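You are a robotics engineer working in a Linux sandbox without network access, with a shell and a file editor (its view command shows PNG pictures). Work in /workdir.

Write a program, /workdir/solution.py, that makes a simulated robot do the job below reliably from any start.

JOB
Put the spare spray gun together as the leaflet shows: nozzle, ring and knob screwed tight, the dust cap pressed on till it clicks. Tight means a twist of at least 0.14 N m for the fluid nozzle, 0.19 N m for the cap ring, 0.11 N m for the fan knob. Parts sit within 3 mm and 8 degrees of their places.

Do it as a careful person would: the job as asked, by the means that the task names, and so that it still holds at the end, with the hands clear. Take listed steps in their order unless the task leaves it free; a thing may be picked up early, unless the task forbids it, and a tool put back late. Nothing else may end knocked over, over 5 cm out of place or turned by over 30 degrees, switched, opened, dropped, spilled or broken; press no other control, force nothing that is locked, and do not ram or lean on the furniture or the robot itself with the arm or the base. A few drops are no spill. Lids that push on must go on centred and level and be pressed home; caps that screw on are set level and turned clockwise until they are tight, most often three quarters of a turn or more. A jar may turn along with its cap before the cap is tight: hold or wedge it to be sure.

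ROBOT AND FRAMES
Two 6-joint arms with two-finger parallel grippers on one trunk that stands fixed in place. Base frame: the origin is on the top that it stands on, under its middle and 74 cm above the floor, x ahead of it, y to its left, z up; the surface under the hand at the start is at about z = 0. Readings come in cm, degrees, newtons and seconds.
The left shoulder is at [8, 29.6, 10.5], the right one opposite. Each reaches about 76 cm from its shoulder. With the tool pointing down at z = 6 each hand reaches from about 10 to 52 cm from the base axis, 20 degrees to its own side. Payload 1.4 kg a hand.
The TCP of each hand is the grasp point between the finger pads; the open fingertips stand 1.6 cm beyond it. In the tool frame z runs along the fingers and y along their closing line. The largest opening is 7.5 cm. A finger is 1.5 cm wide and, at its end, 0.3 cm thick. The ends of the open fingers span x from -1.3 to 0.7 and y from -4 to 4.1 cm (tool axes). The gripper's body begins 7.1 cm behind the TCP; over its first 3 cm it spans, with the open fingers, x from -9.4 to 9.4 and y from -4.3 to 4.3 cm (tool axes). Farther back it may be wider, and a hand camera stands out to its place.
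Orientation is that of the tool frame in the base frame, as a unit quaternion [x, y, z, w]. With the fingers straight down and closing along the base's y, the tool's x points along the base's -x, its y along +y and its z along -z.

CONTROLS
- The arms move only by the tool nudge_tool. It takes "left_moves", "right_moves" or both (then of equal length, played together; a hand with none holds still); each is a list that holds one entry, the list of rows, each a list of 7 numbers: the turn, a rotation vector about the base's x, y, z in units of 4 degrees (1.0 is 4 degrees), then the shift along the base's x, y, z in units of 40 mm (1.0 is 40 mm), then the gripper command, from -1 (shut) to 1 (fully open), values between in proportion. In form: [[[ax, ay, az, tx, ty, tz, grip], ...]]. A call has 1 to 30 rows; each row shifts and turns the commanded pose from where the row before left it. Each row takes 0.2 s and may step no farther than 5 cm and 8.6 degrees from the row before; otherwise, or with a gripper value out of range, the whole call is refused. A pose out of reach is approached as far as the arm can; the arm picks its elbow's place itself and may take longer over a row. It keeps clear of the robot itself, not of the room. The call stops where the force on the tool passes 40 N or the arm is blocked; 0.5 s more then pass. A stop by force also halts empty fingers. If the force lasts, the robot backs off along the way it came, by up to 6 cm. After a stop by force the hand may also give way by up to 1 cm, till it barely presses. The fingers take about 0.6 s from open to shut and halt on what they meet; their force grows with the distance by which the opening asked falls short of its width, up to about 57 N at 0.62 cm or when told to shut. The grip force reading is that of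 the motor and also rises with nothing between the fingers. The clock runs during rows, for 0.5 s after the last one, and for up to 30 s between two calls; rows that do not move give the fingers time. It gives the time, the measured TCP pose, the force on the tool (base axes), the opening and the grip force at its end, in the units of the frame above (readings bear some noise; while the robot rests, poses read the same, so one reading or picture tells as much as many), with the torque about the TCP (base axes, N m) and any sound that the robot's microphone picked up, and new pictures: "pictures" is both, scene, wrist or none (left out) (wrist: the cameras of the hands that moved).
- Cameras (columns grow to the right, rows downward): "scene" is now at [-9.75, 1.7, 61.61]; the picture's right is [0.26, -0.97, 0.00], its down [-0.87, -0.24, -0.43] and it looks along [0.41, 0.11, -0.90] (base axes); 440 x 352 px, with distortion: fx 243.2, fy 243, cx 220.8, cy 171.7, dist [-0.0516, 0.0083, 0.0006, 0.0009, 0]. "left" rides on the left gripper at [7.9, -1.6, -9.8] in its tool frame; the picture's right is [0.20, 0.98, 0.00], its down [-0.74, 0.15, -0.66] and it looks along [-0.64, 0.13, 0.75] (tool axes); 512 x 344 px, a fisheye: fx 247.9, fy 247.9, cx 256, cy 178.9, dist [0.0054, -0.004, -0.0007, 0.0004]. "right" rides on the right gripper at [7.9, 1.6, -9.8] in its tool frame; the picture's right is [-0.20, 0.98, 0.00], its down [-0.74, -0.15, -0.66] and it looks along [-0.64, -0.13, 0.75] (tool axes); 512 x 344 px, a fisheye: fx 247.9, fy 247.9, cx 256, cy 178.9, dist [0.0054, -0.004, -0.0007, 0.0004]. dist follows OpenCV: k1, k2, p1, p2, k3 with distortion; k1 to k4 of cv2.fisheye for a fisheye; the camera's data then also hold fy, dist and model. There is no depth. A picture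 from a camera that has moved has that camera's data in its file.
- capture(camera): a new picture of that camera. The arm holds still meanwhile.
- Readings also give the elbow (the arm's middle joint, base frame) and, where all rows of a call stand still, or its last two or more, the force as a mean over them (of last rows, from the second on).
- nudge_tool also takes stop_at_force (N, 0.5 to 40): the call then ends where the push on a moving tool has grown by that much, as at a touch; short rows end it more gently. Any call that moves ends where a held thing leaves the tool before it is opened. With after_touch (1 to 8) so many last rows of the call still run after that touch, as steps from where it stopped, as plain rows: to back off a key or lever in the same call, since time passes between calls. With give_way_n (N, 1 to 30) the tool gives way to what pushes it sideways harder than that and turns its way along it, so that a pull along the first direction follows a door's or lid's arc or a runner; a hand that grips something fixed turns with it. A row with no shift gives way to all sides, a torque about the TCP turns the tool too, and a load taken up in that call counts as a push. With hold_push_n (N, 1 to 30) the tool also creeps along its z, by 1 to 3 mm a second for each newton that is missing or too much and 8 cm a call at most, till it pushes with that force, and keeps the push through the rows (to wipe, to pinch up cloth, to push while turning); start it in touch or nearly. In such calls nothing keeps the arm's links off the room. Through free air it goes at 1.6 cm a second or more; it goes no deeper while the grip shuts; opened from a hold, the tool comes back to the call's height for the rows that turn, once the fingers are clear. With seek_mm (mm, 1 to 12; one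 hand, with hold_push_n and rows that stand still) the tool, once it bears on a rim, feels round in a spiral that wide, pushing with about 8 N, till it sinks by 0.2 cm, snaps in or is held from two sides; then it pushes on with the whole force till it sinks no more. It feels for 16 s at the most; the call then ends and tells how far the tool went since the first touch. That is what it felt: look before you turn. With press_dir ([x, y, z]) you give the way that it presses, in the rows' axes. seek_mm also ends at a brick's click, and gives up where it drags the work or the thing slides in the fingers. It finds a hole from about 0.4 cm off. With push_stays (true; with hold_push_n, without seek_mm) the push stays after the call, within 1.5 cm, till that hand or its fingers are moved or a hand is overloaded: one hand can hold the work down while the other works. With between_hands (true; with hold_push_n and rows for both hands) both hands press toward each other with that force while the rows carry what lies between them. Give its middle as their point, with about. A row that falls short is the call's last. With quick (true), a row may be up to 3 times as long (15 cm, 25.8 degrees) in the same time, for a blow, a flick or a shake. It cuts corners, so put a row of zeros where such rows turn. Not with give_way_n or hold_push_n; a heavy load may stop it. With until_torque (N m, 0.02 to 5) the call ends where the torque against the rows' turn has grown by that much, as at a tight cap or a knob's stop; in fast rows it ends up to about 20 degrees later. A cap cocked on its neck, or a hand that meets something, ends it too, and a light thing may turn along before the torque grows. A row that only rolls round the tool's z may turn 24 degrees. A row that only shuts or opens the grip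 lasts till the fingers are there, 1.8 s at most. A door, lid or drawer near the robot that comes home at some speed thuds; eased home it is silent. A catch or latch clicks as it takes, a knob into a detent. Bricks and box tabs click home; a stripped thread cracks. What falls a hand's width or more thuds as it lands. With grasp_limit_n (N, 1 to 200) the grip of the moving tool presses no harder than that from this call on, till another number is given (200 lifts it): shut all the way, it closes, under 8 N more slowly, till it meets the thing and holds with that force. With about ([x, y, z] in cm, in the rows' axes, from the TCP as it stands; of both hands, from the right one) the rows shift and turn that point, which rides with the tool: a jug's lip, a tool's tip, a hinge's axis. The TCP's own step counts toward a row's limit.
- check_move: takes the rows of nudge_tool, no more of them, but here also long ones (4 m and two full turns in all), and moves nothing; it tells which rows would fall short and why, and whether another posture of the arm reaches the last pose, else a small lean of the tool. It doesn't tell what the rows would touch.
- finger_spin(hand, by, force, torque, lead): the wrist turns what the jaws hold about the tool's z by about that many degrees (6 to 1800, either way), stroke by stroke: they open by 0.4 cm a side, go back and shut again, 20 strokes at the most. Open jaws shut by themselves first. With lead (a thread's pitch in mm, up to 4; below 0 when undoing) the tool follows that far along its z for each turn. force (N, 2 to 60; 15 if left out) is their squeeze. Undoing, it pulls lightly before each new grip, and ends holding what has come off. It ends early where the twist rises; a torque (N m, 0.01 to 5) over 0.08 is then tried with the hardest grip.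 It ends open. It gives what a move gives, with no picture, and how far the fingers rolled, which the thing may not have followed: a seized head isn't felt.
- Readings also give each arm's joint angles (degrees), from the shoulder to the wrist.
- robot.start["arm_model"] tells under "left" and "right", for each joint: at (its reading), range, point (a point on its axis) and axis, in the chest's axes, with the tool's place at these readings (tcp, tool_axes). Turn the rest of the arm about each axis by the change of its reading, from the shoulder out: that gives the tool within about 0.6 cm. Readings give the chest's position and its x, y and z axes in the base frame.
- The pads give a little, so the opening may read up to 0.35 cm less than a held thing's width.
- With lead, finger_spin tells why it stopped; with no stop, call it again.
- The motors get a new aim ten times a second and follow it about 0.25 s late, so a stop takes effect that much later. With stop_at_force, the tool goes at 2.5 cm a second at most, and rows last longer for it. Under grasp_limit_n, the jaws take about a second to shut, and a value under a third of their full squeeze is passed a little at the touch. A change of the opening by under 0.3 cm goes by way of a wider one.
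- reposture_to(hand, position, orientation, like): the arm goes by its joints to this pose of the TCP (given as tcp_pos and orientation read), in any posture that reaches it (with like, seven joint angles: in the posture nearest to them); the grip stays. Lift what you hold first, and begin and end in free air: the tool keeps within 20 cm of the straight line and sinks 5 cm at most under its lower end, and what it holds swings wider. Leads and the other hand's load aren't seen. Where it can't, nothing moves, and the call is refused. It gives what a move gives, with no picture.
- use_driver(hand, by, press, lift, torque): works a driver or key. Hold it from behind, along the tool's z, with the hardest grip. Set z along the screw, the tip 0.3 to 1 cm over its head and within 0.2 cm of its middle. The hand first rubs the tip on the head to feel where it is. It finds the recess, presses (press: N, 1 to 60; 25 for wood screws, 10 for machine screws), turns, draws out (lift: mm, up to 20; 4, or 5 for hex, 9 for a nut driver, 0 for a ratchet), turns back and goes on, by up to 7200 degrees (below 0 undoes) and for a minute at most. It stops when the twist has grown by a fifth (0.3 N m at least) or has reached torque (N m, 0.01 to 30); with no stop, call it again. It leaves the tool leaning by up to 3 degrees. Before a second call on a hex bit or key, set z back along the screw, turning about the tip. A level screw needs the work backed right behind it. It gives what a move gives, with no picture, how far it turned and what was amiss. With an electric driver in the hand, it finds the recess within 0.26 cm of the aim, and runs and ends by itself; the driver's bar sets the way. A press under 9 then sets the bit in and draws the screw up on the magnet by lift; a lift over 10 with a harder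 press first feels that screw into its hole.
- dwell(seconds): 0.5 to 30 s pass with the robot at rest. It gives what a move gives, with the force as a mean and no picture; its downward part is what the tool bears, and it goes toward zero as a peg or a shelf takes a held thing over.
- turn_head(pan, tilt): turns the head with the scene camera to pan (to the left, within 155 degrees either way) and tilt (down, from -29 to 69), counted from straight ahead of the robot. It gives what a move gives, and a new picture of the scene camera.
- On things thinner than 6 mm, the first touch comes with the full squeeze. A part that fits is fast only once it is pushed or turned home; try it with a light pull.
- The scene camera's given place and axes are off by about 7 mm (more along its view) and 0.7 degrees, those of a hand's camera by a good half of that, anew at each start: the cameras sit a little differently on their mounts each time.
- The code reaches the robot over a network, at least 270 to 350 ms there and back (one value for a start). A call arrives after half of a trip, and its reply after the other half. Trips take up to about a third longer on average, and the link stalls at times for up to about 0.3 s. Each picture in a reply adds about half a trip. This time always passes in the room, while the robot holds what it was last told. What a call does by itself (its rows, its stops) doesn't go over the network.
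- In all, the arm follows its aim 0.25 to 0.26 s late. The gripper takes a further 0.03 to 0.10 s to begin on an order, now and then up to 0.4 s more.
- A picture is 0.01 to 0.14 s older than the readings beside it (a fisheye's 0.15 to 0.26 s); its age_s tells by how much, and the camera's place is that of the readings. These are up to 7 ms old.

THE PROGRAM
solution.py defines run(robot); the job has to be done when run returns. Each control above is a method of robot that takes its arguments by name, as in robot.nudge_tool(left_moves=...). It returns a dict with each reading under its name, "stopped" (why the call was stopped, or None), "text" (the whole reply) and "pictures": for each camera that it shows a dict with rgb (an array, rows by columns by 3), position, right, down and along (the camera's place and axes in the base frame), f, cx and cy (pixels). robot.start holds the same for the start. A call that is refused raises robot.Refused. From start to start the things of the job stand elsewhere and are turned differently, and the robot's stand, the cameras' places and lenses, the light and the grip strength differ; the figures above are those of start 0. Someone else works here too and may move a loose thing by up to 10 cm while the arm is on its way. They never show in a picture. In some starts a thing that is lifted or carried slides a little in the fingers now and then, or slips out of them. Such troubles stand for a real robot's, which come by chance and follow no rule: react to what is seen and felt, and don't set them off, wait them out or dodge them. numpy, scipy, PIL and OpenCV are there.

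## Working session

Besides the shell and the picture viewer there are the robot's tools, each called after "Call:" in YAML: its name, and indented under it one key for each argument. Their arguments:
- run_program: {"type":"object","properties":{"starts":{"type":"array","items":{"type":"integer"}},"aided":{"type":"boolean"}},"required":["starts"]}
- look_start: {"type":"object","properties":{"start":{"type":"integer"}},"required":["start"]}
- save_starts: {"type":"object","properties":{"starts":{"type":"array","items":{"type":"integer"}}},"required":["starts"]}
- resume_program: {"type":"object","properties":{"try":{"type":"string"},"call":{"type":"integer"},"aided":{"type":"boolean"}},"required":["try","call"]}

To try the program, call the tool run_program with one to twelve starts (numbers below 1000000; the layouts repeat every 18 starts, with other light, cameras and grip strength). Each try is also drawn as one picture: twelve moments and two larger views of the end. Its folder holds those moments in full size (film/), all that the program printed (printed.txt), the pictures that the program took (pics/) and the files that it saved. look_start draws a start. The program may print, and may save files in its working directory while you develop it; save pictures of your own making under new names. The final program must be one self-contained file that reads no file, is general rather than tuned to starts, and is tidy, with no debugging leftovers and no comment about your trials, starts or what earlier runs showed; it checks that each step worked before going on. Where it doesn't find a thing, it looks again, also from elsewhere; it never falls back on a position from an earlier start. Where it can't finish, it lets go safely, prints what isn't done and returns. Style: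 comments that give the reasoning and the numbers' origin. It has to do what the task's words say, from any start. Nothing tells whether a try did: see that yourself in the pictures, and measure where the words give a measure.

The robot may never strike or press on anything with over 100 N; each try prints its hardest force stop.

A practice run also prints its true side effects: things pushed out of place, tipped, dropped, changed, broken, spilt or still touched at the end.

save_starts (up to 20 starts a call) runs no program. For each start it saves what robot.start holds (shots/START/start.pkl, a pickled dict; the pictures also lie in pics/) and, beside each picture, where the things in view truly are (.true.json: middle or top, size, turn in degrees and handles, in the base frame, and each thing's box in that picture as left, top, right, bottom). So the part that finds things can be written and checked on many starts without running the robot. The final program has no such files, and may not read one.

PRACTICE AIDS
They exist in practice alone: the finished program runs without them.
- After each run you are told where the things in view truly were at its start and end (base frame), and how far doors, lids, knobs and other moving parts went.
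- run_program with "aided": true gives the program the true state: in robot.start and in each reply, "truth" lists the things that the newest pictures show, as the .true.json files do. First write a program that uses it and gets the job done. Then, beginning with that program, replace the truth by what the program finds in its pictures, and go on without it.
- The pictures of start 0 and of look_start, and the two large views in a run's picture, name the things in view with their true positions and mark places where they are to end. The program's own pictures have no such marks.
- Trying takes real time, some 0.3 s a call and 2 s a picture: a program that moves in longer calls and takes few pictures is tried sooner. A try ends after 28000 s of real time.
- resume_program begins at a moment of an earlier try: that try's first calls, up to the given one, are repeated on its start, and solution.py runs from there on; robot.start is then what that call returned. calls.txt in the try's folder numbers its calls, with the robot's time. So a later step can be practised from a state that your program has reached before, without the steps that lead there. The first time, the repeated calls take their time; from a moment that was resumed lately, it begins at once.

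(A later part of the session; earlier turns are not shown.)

```bash
cd /workdir; cat src/k_job.py
```

```text
# ---------------------------------------------------------------- the job

# The joints' friction adds up to this much (N m) to the twist that is read while a part turns freely.
IDLE_TWIST = 0.14
FULL_SQUEEZE = 200      # a limit this high is none


class Job(Cell):

    def on_gun(self, part, held, z, heading, aside=np.zeros(3)):
        """The tool's pose that brings a part, held so, upright to a height over its place."""
        yaw = heading + 90 - bearing(held[1, :3])
        if part is AIR_CAP:
            yaw -= wrap(yaw - bearing(self.gun[:, 1]), 180)
        return pose(apply(self.gun, part.axis + aside + z * Z), turn(Z * yaw)) @ inv(held)

    def gun_grips(self, part, T, rise):
        return {arm: Grips(arm, part, self.gun @ T, rise, AT_GUN) for arm in self.arms}

    # -- getting a part into the hand

    def plan_pick(self, part, T, at_gun):
        """The best (value, arm, heading, pitch); bringing out the other arm has to be worth it."""
        picks = [(arm, *best_pick(arm, part, T, at_gun[arm], bearing(self.gun[:, 1]))) for arm in self.arms]
        return max(((value * (0.8 if self.folded(arm) else 1), arm, *grip) for arm, value, *grip in picks),
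                   key=lambda pick: pick[0])

    def fetch(self, part):
        """Ends with the part in a hand that can put it on the gun; on the way it may be put down and taken anew."""
        at_gun = self.gun_grips(part, part.upright(part.rest), part.clear - part.rest + 0.8)
        for _ in range(6):
            arm = next((arm for arm in self.arms if arm.part), None)
            if arm is None:
                if part not in self.places:
                    self.search(part)
                value, arm, heading, pitch = self.plan_pick(part, self.places[part], at_gun)
                if not value:
                    self.miss(part, self.places[part][:3, 3])
                    raise Setback(f"the {part.name} seems to lie where no hand can grip it")
                if not arm.calibrated:
                    self.use(arm)
                    return self.fetch(part)
                self.use(arm)
                self.take(arm, part, heading, pitch)
            if self.ways_on(arm)[1].any():
                return arm
            self.put_down(arm, at_gun)
        raise Setback(f"no grip was found that gets the {part.name} to the gun")

    def take(self, arm, part, heading, pitch):
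        """Comes down round a loose part, looking at it three times on the way, grips it and lifts it."""
        def grip(lift=0.0):
            return shifted(grip_on(part, self.places[part], squared_up(part, self.places[part], heading), pitch), lift * Z)

        arm.opening = min(OPEN, part.width + SLACK + 0.6)
        arm.go(grip(5.5))
        view, planned = self.view(arm.picture(), arm), self.places[part]
        score, T = self.sight_part(view, part, 4)
        if score < 0.55:
            self.miss(part, planned[:3, 3])
            self.survey(view, 0.9)
            raise Setback(f"the {part.name} is not where it was seen")
        self.note(part, T, score)
        if flat_distance(apply(T, part.middle), apply(planned, part.middle)) > 2 or angle_between(T[:3, 2], planned[:3, 2]) > 25:
            raise Setback(f"the {part.name} lies otherwise than it seemed")
        for lift in (2.8, 0):
            arm.glide(grip(lift))
            view = self.view(arm.picture(), arm)
            score, T = self.sight_part(view, part, 0.6)
            if score < 0.15 and lift:
                raise Setback(f"the {part.name} went out of sight")
            # Between the fingers less of it shows, so a fit that jumps is more likely wrong than the one before.
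            if score > 0.55 and flat_distance(apply(T, part.middle), apply(self.places[part], part.middle)) < 0.3 + lift / 4:
                self.note(part, T, score)
        arm.settle(grip(), (0.1, 0.1, 0.06), 3)
        self.leans[part] = part.falls()     # a grip that fails may tip it over
        self.shut(arm, part, part.squeeze, lean_of(self.places[part]) > 45)
        # The fingers have pulled it into their middle, and turned the nozzle's flats or a lying part to face them.
        T, across = self.places[part], unit(arm.tool[:3, 1] * (1, 1, 0))
        waist = apply(T, Z * part.waist)
        T = about(waist, Z * (arm.heading - squared_up(part, T, arm.heading))) @ T
        T = shifted(T, across * (across @ (apply(arm.tool, arm.point) - waist)))
        arm.part, arm.held = part, inv(arm.tool) @ T
        self.forget(part)
        self.levels[part], self.missed_at[part] = [0], []
        # The first centimetre goes slowly, as a washer has to come off its peg.
        arm.glide(shifted(arm.tool, 1.2 * Z), 0.4, free=False)
        arm.glide(shifted(arm.tool, 3.5 * Z), 1.5)
        self.check_load(arm)
        self.sight_load(arm, arm.picture())

    def shut(self, arm, part, squeeze, lying=False):
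        """The pads give by up to 0.35 cm. A lying part may be met at its widest: a flange, or the nozzle's corners."""
        def fits():
            return part.width - 0.4 < arm.gap < (2 * part.radius if lying else part.width) + 0.12

        arm.set_fingers(0, grasp_limit_n=squeeze)
        if not fits():
            arm.play([arm.aim] * 3)
        if not fits():
            raise Setback(f"the fingers closed to {arm.gap:.1f} cm on the {part.name}")

    def check_load(self, arm):
        if arm.part and arm.gap < arm.part.width - 0.6:
            part, T, arm.part = arm.part, inv(self.gun) @ arm.tool @ arm.held, None
            if flat_distance(T[:3, 3], part.axis) < 1.5:
                # It may well have dropped onto its place.
                self.set_fitted(part, part.upright(part.mouth, bearing(T[:, 0])))
                self.let_go(arm, part)
                self.inspect(arm, part)
            else:
                self.miss(part, apply(self.gun, T[:3, 3]), fallen=True)
            raise Setback(f"the {part.name} slipped out of the fingers")

    def put_down(self, arm, at_gun):
        """Puts the load on a free spot from which it is better to take: upright if the hand can turn so far."""
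        part = arm.part
        spots = grid((12, 45, 4.0), (-36, 37, 4.0), (0, 1))
        space = self.room.distance(spots, ["table"])
        # Most grips are feasible some 24 cm from an arm's base, with 9 cm of space.
        suits = ramp(space, 3.5, 9) * np.exp(-((flat_distance(spots, arm.chain.base) - 24) / 16) ** 2)
        grips = [pose(R=hand_axes(0, pitch)) for pitch in PITCHES]
        grips = [shifted(T, -apply(T @ arm.held, part.middle)) for T in grips]
        grips = [shifted(T, -Z * min(part.lowest(T @ arm.held), apply(T, TIP_CORNERS)[:, 2].min())) for T in grips]
        leans = np.array([lean_of(T @ arm.held) for T in grips])
        # Let go with a lean of up to 20 degrees, a part rocks onto its underside or its side.
        worth = np.maximum(ramp(leans, 20, 0), 0.01 * ramp(np.abs(leans - 90), 30, 0))
        best = 0, None, None
        for _ in range(6):
            spot = spots[suits.argmax()]
            suits *= ramp(flat_distance(spots, spot), 0, 14)
            headings = bearing(spot - arm.chain.base) + SWINGS[::2]
            poses = pose(spot) @ spun_round(grips, np.zeros(3), headings)
            values = np.zeros(poses.shape[:2])
            values[worth > 0] = ease(arm, part, poses[worth > 0], 4, ["table"]) * worth[worth > 0, None] * FACING[::2]
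            if values.any():
                goal = poses[np.unravel_index(values.argmax(), values.shape)]
                T = goal @ arm.held
                axis = Z if lean_of(T) < 45 else T[:3, 2] * (1, 1, 0)
                T = part.resting(turn(swing(T[:3, 2], axis)) @ T[:3, :3], spot)
                value = self.plan_pick(part, T, at_gun)[0] * values.max() ** 0.5
                best = max(best, (value, goal, T), key=lambda option: option[0])
        _, goal, T = best
        if goal is None:
            raise Setback(f"there is no spot to put the {part.name} down")
        arm.go(shifted(goal, 3.5 * Z))
        self.check_load(arm)
        arm.glide(shifted(goal, 0.5 * Z))
        arm.glide(shifted(goal, -0.1 * Z), 0.2, free=False)
        arm.part = None
        self.note(part, T)
        self.leans[part] = part.falls() if angle_between(T[:3, 2], (goal @ arm.held)[:3, 2]) > 8 or lean_of(T) > 45 else [0]
        arm.set_fingers(min(OPEN, part.width + SLACK))
        arm.glide(shifted(arm.tool, 4.5 * Z))

    # -- putting it on

    def ways_on(self, arm):
        """Headings, and the ease with which the hand can put its load on the gun at each."""
        part = arm.part
        headings = bearing(apply(self.gun, part.axis) - arm.chain.base) + SWINGS
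        poses = np.array([self.on_gun(part, arm.held, part.rest, heading) for heading in headings])
        # The fingers of a hand that stood a part up, or that leans over backward, do not hold it as the gun needs.
        tips = apply(inv(arm.held), TIP_CORNERS)[:, 2].min()
        fit_to_use = abs(tips - part.tip) < 0.5 and arm.held[0, 2] < 0
        return headings, ease(arm, part, poses, part.clear - part.rest + 0.8, AT_GUN) * FACING * fit_to_use

    def aim_at_gun(self, arm):
        """One picture shows both the gun and the load, so the errors of arm and camera drop out."""
        self.check_load(arm)
        self.sight_load(arm, self.look_at_gun(arm))
        if arm.part is DUST_CAP and abs(self.horns_askew()) > 4.5:
            raise Setback("the air cap has turned")

    def put_on(self, arm):
        """Brings the load over its place, looking three times on the way down, and leaves it there."""
        part = arm.part
        headings, eases = self.ways_on(arm)

        def over(z, aside=np.zeros(3)):
            return self.on_gun(part, arm.held, z, headings[eases.argmax()], aside)

        arm.go(over(part.clear + 2))
        self.aim_at_gun(arm)
        for z in sorted({part.clear + 0.4, part.mouth + 0.4}, reverse=True):
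            arm.glide(over(z), 0.6)
            self.aim_at_gun(arm)
            arm.settle(over(z))
        self.lower(arm, over)
        self.check_load(arm)
        arm.part = None
        self.set_fitted(part, part.upright(part.rest, bearing((inv(self.gun) @ arm.tool @ arm.held)[:, 0])))
        self.let_go(arm, part)
        self.inspect(arm, part)

    def lower(self, arm, over):
        """Sinks the load till it stops under the last rim; over(z, aside) gives the tool's poses.

        It is led at most 0.8 cm lower than it is, which makes 3 N. Where it catches, it is led to and fro in a
        widening star (circles would roll the air cap round); friction keeps it some 0.4 cm behind."""
        part, spoke, now = arm.part, 0.0, (arm.tool @ arm.held)[2, 3]
        while spoke < 1:
            before, z = now, max(now - 0.8, part.rest - 0.4)
            if spoke:
                ends = circle(spoke, 0, 6)[:3] @ turn(Z * CHANCE.uniform(0, 180))
                poses = [over(z, share * end) for end in ends for share in (0.5, 1, 1, 0.3, -0.4, -1, -1, -0.4, 0)]
            else:
                poses = [over(min(before, z + up)) for up in (0.6, 0.4, 0.2, 0)]
            arm.follow(arm.postures(poses, arm.q), free=False)
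            now = (arm.tool @ arm.held)[2, 3]
            sank = now < before - 0.25
            # The wider the star that found nothing deeper, the likelier this is the bottom, and misjudged.
            if now < part.past + spoke / 4 and (z < part.rest - 0.3 or not sank):
                return
            spoke = 0.0 if sank else max(spoke + 0.15, 0.3)
        raise Setback(f"the {part.name} caught {now - part.rest:.1f} cm over its place")

    def let_go(self, arm, part):
        """Opens the fingers and rises over the part."""
        arm.relax()
        arm.set_fingers(2 * part.radius + 1.2)
        top = max(self.fitted[part][2, 3] + part.height, part.clear)
        arm.glide(shifted(arm.tool, Z * max(0, top + 1.2 - apply(arm.tool, TIP_CORNERS)[:, 2].min())))

    def inspect(self, arm, part):
        """Sees how a part sits that lies loose on the gun; bad news are checked from two more sides."""
        spot, seen = apply(self.gun, part.axis + (part.clear + 5) * Z), False
        for side in (None, 45, -45):
            if side is None or self.face(arm, spot, side, 2, 22):
                T = self.sight_fitted(arm, self.look_at_gun(arm), part)
                if T is not None:
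                    self.set_fitted(part, T)
                    if self.sits(part):
                        return self.set_fitted(part, part.upright(T[2, 3], bearing(T[:, 0])))
                    seen = True
        if not seen:
            self.set_fitted(part, None)
            self.miss(part, spot, fallen=True)
        raise Setback(f"the {part.name} does not sit as it should" if seen else f"the {part.name} is not on the gun")

    def sits(self, part):
        return self.fitted[part][2, 3] < part.past and lean_of(self.fitted[part]) < 6

    def regrip(self, part):
        """Grips a part on the gun where the hand can turn farthest. Gives arm, grip and range of headings."""
        options = [(min(span, 130) * leaning ** 0.5 * (0.8 if self.folded(arm) else 1), arm, pitch, stroke)
                   for arm, grips in self.gun_grips(part, self.fitted[part], 3).items()
                   for pitch, leaning, span, stroke in zip(PITCHES, LEANING, grips.spans, grips.strokes)]
        value, arm, pitch, (first, last) = max(options, key=lambda option: option[0])
        if not value:
            raise Setback(f"no hand reaches the {part.name} on the gun")
        if not arm.calibrated:
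            self.use(arm)
            return self.regrip(part)
        self.use(arm)
        first, last = first - 3, last + 3
        heading = self.first_heading(part, first) if part.turns and self.sits(part) else (first + last) / 2

        def grip(lift=0.0):
            T = self.gun @ self.fitted[part]
            return shifted(grip_on(part, T, squared_up(part, T, heading), pitch), lift * Z)

        arm.opening = 2 * part.radius + 1.2
        arm.go(grip(max(part.height, part.clear - part.seat) - part.tip + 1.2))
        self.look_at_gun(arm)
        arm.glide(grip())
        self.look_at_gun(arm)
        arm.settle(grip(), (0.07, 0.07, 0.07), 3)
        self.shut(arm, part, part.squeeze)
        return arm, inv(grip()) @ self.gun @ self.fitted[part], (first, last)

    def first_heading(self, part, limit):
        heading = squared_up(part, self.gun @ self.fitted[part], limit)
        return heading - 60 * (heading > limit + 7)

    def take_off(self, part):
        """Lifts a part that does not sit well off the gun, to put it on anew."""
        arm, _, _ = self.regrip(part)
        arm.part, arm.held = part, inv(arm.tool) @ self.gun @ self.fitted[part]
        self.set_fitted(part, None)
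        self.withdraw(arm)

    def horns_askew(self):
        """The leaflet has the air cap's horns in line with the FAN arm."""
        return wrap(bearing(self.fitted[AIR_CAP][:, 0]) - 90, 180)

    def align_horns(self):
        """Turns the air cap to within 3 degrees, which leaves 5 for what the later parts drag it round."""
        for _ in range(3):
            if abs(self.horns_askew()) < 3:
                return
            self.empty_hands()
            arm, _, _ = self.regrip(AIR_CAP)
            T, angle = self.fitted[AIR_CAP], -np.clip(self.horns_askew(), -25, 25)
            arm.glide(about(self.gun[:3, 3], Z * angle) @ arm.tool, free=False)
            self.set_fitted(AIR_CAP, AIR_CAP.upright(T[2, 3], bearing(T[:, 0]) + angle))
            self.let_go(arm, AIR_CAP)
            self.look_at_gun(arm)
        if abs(self.horns_askew()) > 6:
            raise Setback("the air cap's horns stay askew")

    # -- making it fast

    def twist(self, arm, part, held, first, last, **options):
        """Turns the gripped part clockwise from heading to heading, with 1 N on it. Tells whether that was stopped."""
        before, T = arm.heading, self.fitted[part]
        headings = np.linspace(first, last, int((first - last) / 6) + 2)[1:]
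        poses = [self.on_gun(part, held, T[2, 3] - 0.25, heading) for heading in headings]
        stopped = arm.play(arm.aims_for(arm.postures(poses, arm.q)), **options)
        turned = wrap(before - arm.heading - 150) + 150
        z = max(part.seat, T[2, 3] - (part.rest - part.seat) * turned / (360 * part.turns))
        self.set_fitted(part, part.upright(z, bearing(T[:, 0]) - turned))
        return stopped

    def resistance(self, arm, part):
        """The twist (N m) about the part's axis with which it holds the hand back."""
        return (arm.moment + np.cross(arm.tool[:3, 3] - apply(self.gun, part.axis), arm.force) / 100)[2]

    def tighten(self, arm, part, held, first, last):
        """Turns on in small steps with the hardest grip. Tells whether the twist reached twice what is asked.

        A single reading scatters by 0.1 N m, so the mean of two counts."""
        arm.set_fingers(0, grasp_limit_n=FULL_SQUEEZE)
        twists = [0.0]
        for goal in np.arange(first - 2.5, max(first - 50, last - 5), -2.5):
            self.twist(arm, part, held, goal + 2.5, goal)
            twists.append(self.resistance(arm, part))
            if np.mean(twists[-2:]) > 2 * part.tight + IDLE_TWIST:
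                return True
        return False

    def screw(self, part):
        """Runs the part down stroke by stroke, with a grip that slips before it can do harm, and tightens it."""
        arm, held, (first, last) = self.regrip(part)
        turned, thread = 0.0, 360 * part.turns

        def heading():
            return (first + last) / 2 + wrap(arm.heading - (first + last) / 2)

        while turned < thread + 720:
            start = heading()
            stopped = self.twist(arm, part, held, start, last, until_torque=1.3 * part.tight)
            tight = ((stopped or self.resistance(arm, part) > part.tight + IDLE_TWIST)
                     and self.tighten(arm, part, held, heading(), last))
            turned += max(start - heading(), 15)
            # Before the thread's end it may be the hand that has met something, unless a new stroke stops at once.
            if tight and (turned > thread - 45 or start - heading() < 30):
                break
            arm.opening = 2 * part.radius + 1.2
            back = self.first_heading(part, first)
            headings = np.linspace(heading(), back, int(abs(back - heading()) / 7.5) + 2)[1:]
            arm.follow(arm.postures([self.on_gun(part, held, self.fitted[part][2, 3], h) for h in headings], arm.q))
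            self.shut(arm, part, part.squeeze if turned < thread else FULL_SQUEEZE)
        self.let_go(arm, part)
        if tight and turned > thread - 45:
            self.look_at_gun(arm)
            return
        self.inspect(arm, part)
        if not tight and self.fitted[part][2, 3] > part.rest - 0.1:
            self.take_off(part)
        if not tight or self.fitted[part][2, 3] > part.seat + 0.15:
            raise Setback(f"the {part.name} is tight but not down" if tight else f"the {part.name} does not get tight")

    def press(self, part):
        """Presses the part down a little harder each time, once more after it has clicked; that takes some 11 N."""
        arm, _, _ = self.regrip(part)
        slack, arm.sounds = arm.aim.copy(), ""
        for force in (8, 14, 20, 26, 32):
            clicked = arm.heard_click
            arm.play([*np.linspace(arm.aim, slack + arm.give(-Z * force), 4)[1:]])
            if clicked:
                break
        self.let_go(arm, part)
        if not arm.heard_click:
            self.inspect(arm, part)
            if self.fitted[part][2, 3] > (part.rest + part.seat) / 2:
                raise Setback(f"the {part.name} did not click")
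        self.set_fitted(part, part.upright(part.seat))

    # -- the whole

    def withdraw(self, arm):
        """Rises straight out of whatever the hand is in, with its load if it has one."""
        if not arm.part and arm.opening == 0:
            arm.set_fingers(min(OPEN, arm.gap + SLACK))
        lifts = np.arange(0, 8.0, 0.5)
        postures, _ = arm.solve(np.array([shifted(arm.tool, lift * Z) for lift in lifts]), arm.q)
        clear = arm.clearance(postures, gap=0.0) > 1
        if not clear[0]:
            arm.glide(shifted(arm.tool, Z * lifts[clear.argmax() if clear.any() else -1]), 0.6)

    def complete(self, part):
        if part in self.fitted and not self.sits(part):
            self.take_off(part)
        if part not in self.fitted:
            if part in (RING, DUST_CAP):
                self.align_horns()
            self.put_on(self.fetch(part))
        if part.turns:
            self.screw(part)
        elif part is DUST_CAP:
            self.press(part)
        self.done.append(part)

    def recover(self):
        for arm in self.arms:
            for step in () if self.folded(arm) else (self.feel_load, self.withdraw):
                self.attempt(step, arm)

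    def feel_load(self, arm):
        """Rows that stand still give the fingers time to show whether they have lost their load."""
        arm.play([arm.aim] * 3)
        self.check_load(arm)

    def attempt(self, step, *arguments):
        try:
            step(*arguments)
            return True
        except (Setback, self.robot.Refused, np.linalg.LinAlgError) as reason:
            print(reason)
            return False

    def persist(self, step, *arguments, tries):
        for _ in range(tries):
            if self.attempt(step, *arguments):
                return True
            self.recover()
        return False

    def empty_hands(self):
        for arm in self.arms:
            if arm.part:
                self.put_down(arm, self.gun_grips(arm.part, arm.part.upright(arm.part.rest), 3))

    def stand_clear(self):
        self.empty_hands()
        for arm in sorted(self.arms, key=self.folded):
            self.fold(arm)

    def work(self):
        if self.persist(self.look_round, tries=3):
            for part in PARTS:
                if not self.persist(self.complete, part, tries=16):
                    break
                print(f"the {part.name} is on")
        self.persist(self.stand_clear, tries=3)
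        missing = [part.name for part in PARTS if part not in self.done]
        print("not done: " + ", ".join(missing) if missing else "the gun is put together")


def run(robot):
    Job(robot).work()
```

```bash
cd /workdir; cat src/i_cell.py
```

```text
# ---------------------------------------------------------------- seeing the workplace

GUN_PIVOT = 13 * Z
FIXTURES = "gun", "booth", "leaflet", "stand"
STAND = [lathe([(5, 0), (5, 3)], "stand", 12, (-0.5, 0)), lathe([(2.5, 0), (2.5, 25)], "stand", 12, (-1.5, 0)),
         *(block((1.5, 10.5), (y - 11, y + 11), (0, 0.4), "stand") for y in (-30, 30))]
# The head's pole stands between the arms and leans back. The robot keeps out of a box 6 cm high round the pole's
# foot and round each arm's base plate, as check_move shows.
STAND_ROOM = [pillar(3.5, (0, 25), (-1.5, 0)), pillar(6, (25, 70), (-5, 0)), box((-6, 4.5), (-5.5, 5.5), (0, 6)),
              *(box((2, 10), (y - 10.7, y + 10.7), (0, 6)) for y in (-30, 30))]
BOARD_ROOM = [box((-6, 6), (-3, 3), (0, 1)), pillar(0.4, (1, 2.4), (-3.1, 0)), pillar(0.4, (1, 2.4), (3.1, 0))]


def flat_distance(a, b):
    return np.linalg.norm((a - b)[..., :2], axis=-1)


class Cell:
    """The robot with all that it knows of the workplace."""

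    def __init__(self, robot):
        self.robot, self.room, self.calibration = robot, Room(), Calibration()
        self.arms = left, right = [Arm(robot, side, self.room, self.calibration) for side in ("left", "right")]
        left.other, right.other = right, left
        self.room.put("stand", STAND_ROOM)
        self.leaflet = None
        self.places, self.sure = {}, {}     # the poses of the loose parts, and the scores with which they were seen
        self.fitted = {}                    # the poses, in the gun's frame, of the parts that are on it
        self.done = []                      # those of them that are finished
        self.missed_at = {part: [] for part in PARTS}
        # The heights at which each part may rest, and its leans; they grow when it is missed or falls.
        self.levels, self.leans = {part: [part.peg] for part in PARTS}, {part: [0] for part in PARTS}

    @property
    def gun(self):
        return on_table(*self.calibration.x[:3])

    # -- keeping track

    def note_gun(self):
        self.room.put("gun", GUN_ROOM, self.gun)
        self.room.put("booth", BOOTH_ROOM, self.gun)

    def note(self, part, T, score=1.0):
        self.places[part], self.sure[part] = T, score
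        self.room.put(part.name, part.room, T)
        if all(washer in self.places and self.places[washer][2, 3] > 1 for washer in (BAFFLE, SEAL)):
            a, b = self.places[BAFFLE][:3, 3], self.places[SEAL][:3, 3]
            if flat_distance(a, b) < 9:
                self.room.put("board", BOARD_ROOM, on_table(*(a + b)[:2] / 2, bearing(b - a)))

    def forget(self, part):
        self.places.pop(part, None)
        self.room.things.pop(part.name, None)

    def miss(self, part, spot, fallen=False):
        """The part is not where it was thought to be."""
        self.forget(part)
        self.missed_at[part] = [*([] if fallen else self.missed_at[part][-2:]), spot]
        self.levels[part] = sorted({0, *self.levels[part]}, reverse=True)
        if fallen:
            self.leans[part] = part.falls()

    def set_fitted(self, part, T):
        """Enters a part's pose on the gun; None takes it off."""
        self.fitted = {other: place for other, place in {**self.fitted, part: T}.items() if place is not None}
        self.room.put("stack", [(place @ other.room[0][0], *other.room[0][1:]) for other, place in self.fitted.items()],
                      self.gun)

    # -- pictures

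    def robot_mask(self, picture, camera, arms):
        """The pixels that these arms may hide."""
        mask = np.zeros(picture.rgb.shape[:2], np.uint8)
        for arm in arms:
            for middles, radii in arm.balls(arm.q[None]):
                seen = apply(inv(camera), middles[0])
                sizes = (1.25 * radii + 0.7) * picture.f[0] / np.linalg.norm(seen, axis=1)
                for pixel, size, depth in zip(picture.project(seen), sizes, seen[:, 2]):
                    if depth > 3:
                        cv2.circle(mask, tuple(pixel.astype(int)), int(size * 1.15), 1, -1)
        return mask > 0

    def find_fixtures(self, picture):
        """Finds the leaflet and the gun in a picture of the scene camera."""
        hidden = self.robot_mask(picture, picture.T, self.arms)
        leaflet, likeness = find_leaflet(picture, picture.T, hidden)
        gun, support = find_gun(picture, picture.T, hidden | covered(picture, inv(picture.T) @ leaflet, [LEAFLET]))
        if likeness < 0.45 or support < 0.45:
            return False
        self.leaflet = leaflet
        self.calibration.x[:3] = *gun[:2, 3], bearing(gun[:, 0])
        self.room.put("leaflet", LEAFLET_ROOM, leaflet)
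        self.note_gun()
        return True

    def scenery(self, arm, *without):
        """What may hide something from this hand's camera, as (pieces, pose in the camera's frame)."""
        view = inv(arm.camera)
        things = {"hand": (fingers(round(arm.gap, 1)), inv(arm.mount)), "gun": (GUN, view @ self.gun)}
        things.update({part: (part.pieces, view @ T) for part, T in self.places.items()})
        things.update({part: (part.pieces, view @ self.gun @ T) for part, T in self.fitted.items()})
        if arm.part:
            things[arm.part] = arm.part.pieces, inv(arm.mount) @ arm.held
        return [thing for name, thing in things.items() if name not in without]

    def view(self, picture, arm=None):
        """A picture of the scene camera, or of this arm's, with all masked that is known to be no loose part."""
        camera = arm.camera if arm else picture.T
        view = inv(camera)
        scenery = [(GUN, view @ self.gun), ([LEAFLET], view @ self.leaflet), (STAND, view)]
        scenery += [(part.pieces, view @ self.gun @ T) for part, T in self.fitted.items()]
        scenery += [(fingers(round(arm.gap, 1)), inv(arm.mount))] if arm else []
        hidden = self.robot_mask(picture, camera, [arm.other] if arm else self.arms)
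        for pieces, T in scenery:
            hidden |= covered(picture, T, pieces, 3 if arm else 2)
        return View(picture, camera, scenery, hidden)

    def free_spots(self, spots):
        loose = [name for name in self.room.things if name not in FIXTURES]
        return self.room.distance(spots * (1, 1, 0), ["table", *loose]) > 0.5

    def sight_fingers(self, arm, picture):
        """The blades' outline tells how the camera sits on the hand."""
        pieces, prior, pivot = fingers(round(arm.gap, 1)), inv(arm.mount), arm.mount[:3, 3]
        dark = np.clip((90 - picture.rgb.mean(-1)) / 30, 0, 1)
        start = slide_to_edges(picture, pieces, prior, reach=20, likeness={"finger": dark})
        fit = Fit(picture, pieces, inv(arm.nominal_mount), np.full(6, 0.5), pivot=pivot, start=start, reach=8)
        noise = 2 * fit.cov + np.diag(vec(0.04, 0.04, 0.04, 0.15, 0.15, 0.15) ** 2)
        return fit.support > 0.75 and self.calibration.update(lambda: difference(inv(arm.mount), fit.T, pivot), noise)

    def sight_gun(self, arm, picture, reach=6):
        """Fits the gun in a hand's picture, within reach (px) or else somewhat farther, and corrects the calibration.

        The finished parts count as pieces of it: from over its top, they may be all that shows."""
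        def expected():
            return inv(arm.camera) @ self.gun

        gun = GUN + [solid.placed(self.fitted[part]) for part in self.done for solid in part.solids]
        others = self.scenery(arm, "gun", *self.done)
        for reach in (reach, 2 * reach + 6)[:1 + (reach < 20)]:
            start = expected()
            if reach > 8:
                start = slide_to_edges(picture, gun, start, others, reach, {"brass": brass_likeness(picture)})
                start = Fit(picture, gun, expected(), (2, 2, 2, 4, 4, 4), others, GUN_PIVOT, start, reach=9).T
            spread = vec(2, 2, 2, 4, 4, 4) if reach > 8 else vec(0.4, 0.4, 0.4, 1.2, 1.2, 1.2)
            fit = Fit(picture, gun, expected(), spread, others, GUN_PIVOT, start, reach=5)
            noise = fit.cov + np.diag(vec(0.01, 0.01, 0.01, 0.08, 0.08, 0.08) ** 2)
            if fit.support > 0.7 and fit.count > 80 and self.calibration.update(
                    lambda: difference(expected(), fit.T, GUN_PIVOT), noise):
                self.note_gun()
                return True
        return False

    def survey(self, view, trust=1.0):
        """Notes every loose part that a view shows better than it was seen, or clearly elsewhere."""
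        for part in PARTS:
            if part in self.fitted:
                continue
            score, T = view.find(part, self.levels[part], self.free_spots, self.leans[part])
            if score < (0.55 if part is NOZZLE else 0.3):
                continue
            # Where it was missed, only a clear sight counts.
            if score * trust < 0.75 and any(flat_distance(T[:3, 3], spot) < 2.5 for spot in self.missed_at[part]):
                continue
            elsewhere = part in self.places and flat_distance(T[:3, 3], self.places[part][:3, 3]) > 3
            if part not in self.places or score * trust > self.sure[part] or (elsewhere and score > 0.85 and part is not NOZZLE):
                self.note(part, T, score * trust)

    def sight_part(self, view, part, radius):
        """Fits a loose part from close by, within a radius (cm) of where it was seen last. Gives (score, pose)."""
        T = self.places[part]
        middle = apply(T, part.middle)
        level = min(self.levels[part], key=lambda z: abs(z - part.lowest(T)))
        spins = range(0, part.period or 1, 30)
        best = view.match(part, part.resting(T[:3, :3], vec(*middle[:2], level)), spins, min(radius, 1.3) / part.radius, True)
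        if radius > 1 and (best[0] < 0.8 or len(self.leans[part]) > 1):
            near = view.find(part, self.levels[part], lambda spots: flat_distance(spots, middle) < radius, self.leans[part])
            best = max(best, near, key=lambda found: found[0])
        score, seen = best
        if score and part.two_faced and seen[:3, 2] @ T[:3, 2] < -0.5:
            seen = part.turned_over(seen)
        return score, seen

    def sight_load(self, arm, picture):
        """Fits the part in the fingers. They fix it along their closing line, and let it slide and swivel between them."""
        part, closing, others = arm.part, arm.held[1, :3], self.scenery(arm, arm.part)
        axes = np.array([np.cross(closing, Z), closing, Z]).T
        spread = turned_spread(axes, (0.4, 0.05, 0.3, 0.5, 3, 8 if part is AIR_CAP else 0.5))
        known = inv(arm.mount) @ arm.held

        def fitted_from(change):
            return Fit(picture, part.pieces, moved(known, change, part.middle), spread, others, part.middle, reach=5)

        fit = fitted_from(np.zeros(6))
        changes = [np.r_[0, 0, 0, Z * spin] for spin in (-60, -30, 30, 60, 90) if part is AIR_CAP]
        if fit.support < 0.85:
            changes += [np.r_[axes @ (ahead, 0, up), closing * swivel]
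                        for ahead, up in ((0, 0), (0, -0.4), (0, -0.8), (0, 0.4), (0.4, 0), (-0.4, 0)) for swivel in (0, -14, 14)]
        other = max(map(fitted_from, changes), key=lambda fit: fit.evidence, default=fit)
        if other.evidence > fit.evidence + 0.05 * fit.count:
            fit = other
        if fit.support < 0.6:
            return False
        # Its distance comes from its size in the picture, to about 1 mm; while it stays put, the looks are averaged.
        change = difference(known, fit.T, part.middle)
        stayed = np.linalg.norm(change[:3]) < 0.25 and np.linalg.norm(change[3:]) < 4
        arm.held = arm.mount @ moved(known, change * (0.5 if stayed else 1), part.middle)
        return True

    def sight_fitted(self, arm, picture, part):
        """The pose of a part that was put on the gun, in the gun's frame; None if it does not show there."""
        view, others = inv(arm.camera) @ self.gun, self.scenery(arm, part)
        yaw, yaw_spread = bearing(self.fitted[part][:, 0]), 8 if part.period else 0.1

        def best(starts, spread):
            return max((Fit(picture, part.pieces, view @ T, spread, others, part.middle, reach=3) for T in starts),
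                       key=lambda fit: fit.evidence)

        fit = best([part.upright(z, yaw) for z in np.arange(part.seat, part.mouth + 0.3, 0.3)],
                   (0.04, 0.04, 0.3, 1.5, 1.5, yaw_spread))
        if fit.support < 0.95:
            # It may hang cocked on a rim. That has more freedom to fit anything, so it has to fit clearly better.
            level = part.upright((part.rest + part.mouth) / 2, yaw)
            cocked = best([level @ pose(R=turn(lean)) for lean in circle(20, 0, 6)],
                          (0.3, 0.3, 0.3, 10, 10, 2 * yaw_spread))
            if cocked.evidence > fit.evidence + 0.09 * fit.count and lean_of(inv(view) @ cocked.T) > 9:
                fit = cocked
        return inv(view) @ fit.T if fit.support > 0.65 else None

    def sight_horns(self, arm, picture):
        """The air cap turns at a touch, even under the ring, so its bearing is kept up to date while it shows."""
        if AIR_CAP in self.done and DUST_CAP not in self.fitted:
            view, T = inv(arm.camera) @ self.gun, self.fitted[AIR_CAP]
            fit = Fit(picture, AIR_CAP.pieces, view @ T, (0.04, 0.04, 0.05, 0.5, 0.5, 3), self.scenery(arm, AIR_CAP),
                      AIR_CAP.middle, reach=3)
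            if fit.support > 0.7:
                self.set_fitted(AIR_CAP, AIR_CAP.upright(T[2, 3], bearing((inv(view) @ fit.T)[:, 0])))

    # -- looking round

    def folded(self, arm):
        return np.abs(arm.q - FOLDED).max() < 5

    def fold(self, arm):
        if not self.folded(arm):
            arm.travel(FOLDED)

    def head_picture(self, pan=None):
        for arm in self.arms:
            self.fold(arm)
        reply = self.robot.capture(camera="scene") if pan is None else self.robot.turn_head(pan=pan, tilt=62)
        return Picture(reply["pictures"]["scene"])

    def look_round(self):
        """Finds the gun and the leaflet, and what parts the head sees with the arms stretched out and folded."""
        picture, pans = Picture(self.robot.start["pictures"]["scene"]), [None, 0, 30, -30]
        while self.leaflet is None and not self.find_fixtures(picture):
            if not pans:
                raise Setback("the gun or the leaflet was not found")
            picture = self.head_picture(pans.pop(0))
        self.survey(self.view(picture), 0.5)
        self.survey(self.view(self.head_picture()), 0.5)
        self.use(min(self.arms, key=lambda arm: flat_distance(arm.chain.base, self.gun[:3, 3])))

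    def face(self, arm, spot, side, back, pitch):
        """Takes the hand so far back from a spot, turned by side from the way the arm reaches out, if it can.

        A spot that is far from this arm is faced from farther off, and more from the front."""
        out = bearing(spot - arm.chain.base)
        tries = [(out + side * share, back + more) for more in range(0, 30, 3) for share in (1, 0.7, 0.4)]
        postures, room = arm.solve(np.array([pose(spot - turn(Z * heading) @ X * distance, hand_axes(heading, pitch))
                                             for heading, distance in tries]))
        good = (room > 3) & (arm.clearance(postures) > 3)
        if good.any():
            arm.travel(postures[good][0], margin=3)
        return good.any()

    def use(self, arm):
        """Makes an arm the working one. The first time, it looks at the gun, and the table round it, from five sides."""
        self.fold(arm.other)
        if arm.calibrated:
            return
        seen, arm.opening = 0, OPEN
        for height, *stance in ((22, 0, 11, 28), (19, 50, 9, 22), (11, 20, 16, 30), (19, -50, 9, 22),
                                (22, -15, 6, 35), (22, 30, 12, 30), (13, -30, 14, 30)):
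            if seen == 5 or not self.face(arm, apply(self.gun, height * Z), *stance):
                continue
            picture = arm.picture()
            if seen < 3:
                self.sight_fingers(arm, picture)
            seen += self.sight_gun(arm, picture, (36, 16, 10)[min(seen, 2)])
            if seen > 1:
                self.survey(self.view(picture, arm), 0.9)
        if seen < 3:
            raise Setback(f"the {arm.side} hand's camera did not find the gun")
        arm.calibrated = True

    def look_at_gun(self, arm):
        picture = arm.picture()
        self.sight_gun(arm, picture)
        self.sight_horns(arm, picture)
        return picture

    def lookouts(self, arm, spots):
        """Postures from which a hand can look at the table, and how well (0 to 1) each shows each spot."""
        inward = -np.sign(arm.chain.base[1])
        poses = [pose(arm.chain.base + turn(Z * out) @ X * reach + Z * height, hand_axes(out + aside, pitch))
                 for out in inward * np.arange(-50, 101, 25) for reach in (20, 30, 40) for aside in (-70, 0, 70)
                 for height, pitch in ((8, -15), (13, 10), (24, 25))]
        postures, room = arm.solve(np.array(poses))
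        postures = postures[(room > 3) & (arm.clearance(postures, gap=OPEN) > 3)]
        lens, shows = Picture(self.robot.start["pictures"][arm.side]), []
        for camera in arm.tools(postures) @ arm.mount:
            view = inv(camera)
            seen = apply(view, spots)
            screens = [(fingers(OPEN), inv(arm.mount)), (GUN, view @ self.gun), ([LEAFLET], view @ self.leaflet)]
            distance = np.linalg.norm(seen, axis=1)
            in_sight = lens.inside(lens.project(seen), 25) & (first_hit(screens, unit(seen))[0] > distance)
            shows.append(in_sight * ramp(distance, 48, 22))
        return postures, np.array(shows)

    def search(self, part):
        """Looks for a part, each time from where most shows of the spots that are still likely."""
        spots = grid((8, 59, 2.5), (-50, 51, 2.5), (1, 2))
        # Others move a thing by up to 10 cm, and most things that fall come to rest as near.
        likely = 0.02 + sum(np.exp(-(flat_distance(spots, spot) / 12) ** 4) for spot in self.missed_at[part])
        likely = likely * self.free_spots(spots)
        options = [(arm, *option) for arm in self.arms for option in zip(*self.lookouts(arm, spots))]
        for look in range(14):
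            if look == 2:
                self.survey(self.view(self.head_picture()), 0.5)
            if look == 5:
                self.levels[part], self.leans[part] = sorted({part.peg, 0}), part.falls()
            if part in self.places:
                return
            # The other arm is brought out only for a much better view.
            gains = [shows @ likely * (0.6 if self.folded(arm) else 1) for arm, _, shows in options]
            arm, posture, shows = options.pop(int(np.argmax(gains)))
            self.use(arm)
            arm.opening = OPEN
            arm.travel(posture)
            self.survey(self.view(arm.picture(), arm), 0.9)
            likely = likely * (1 - 0.75 * shows)
        if part not in self.places:
            raise Setback(f"the {part.name} was not found")
```

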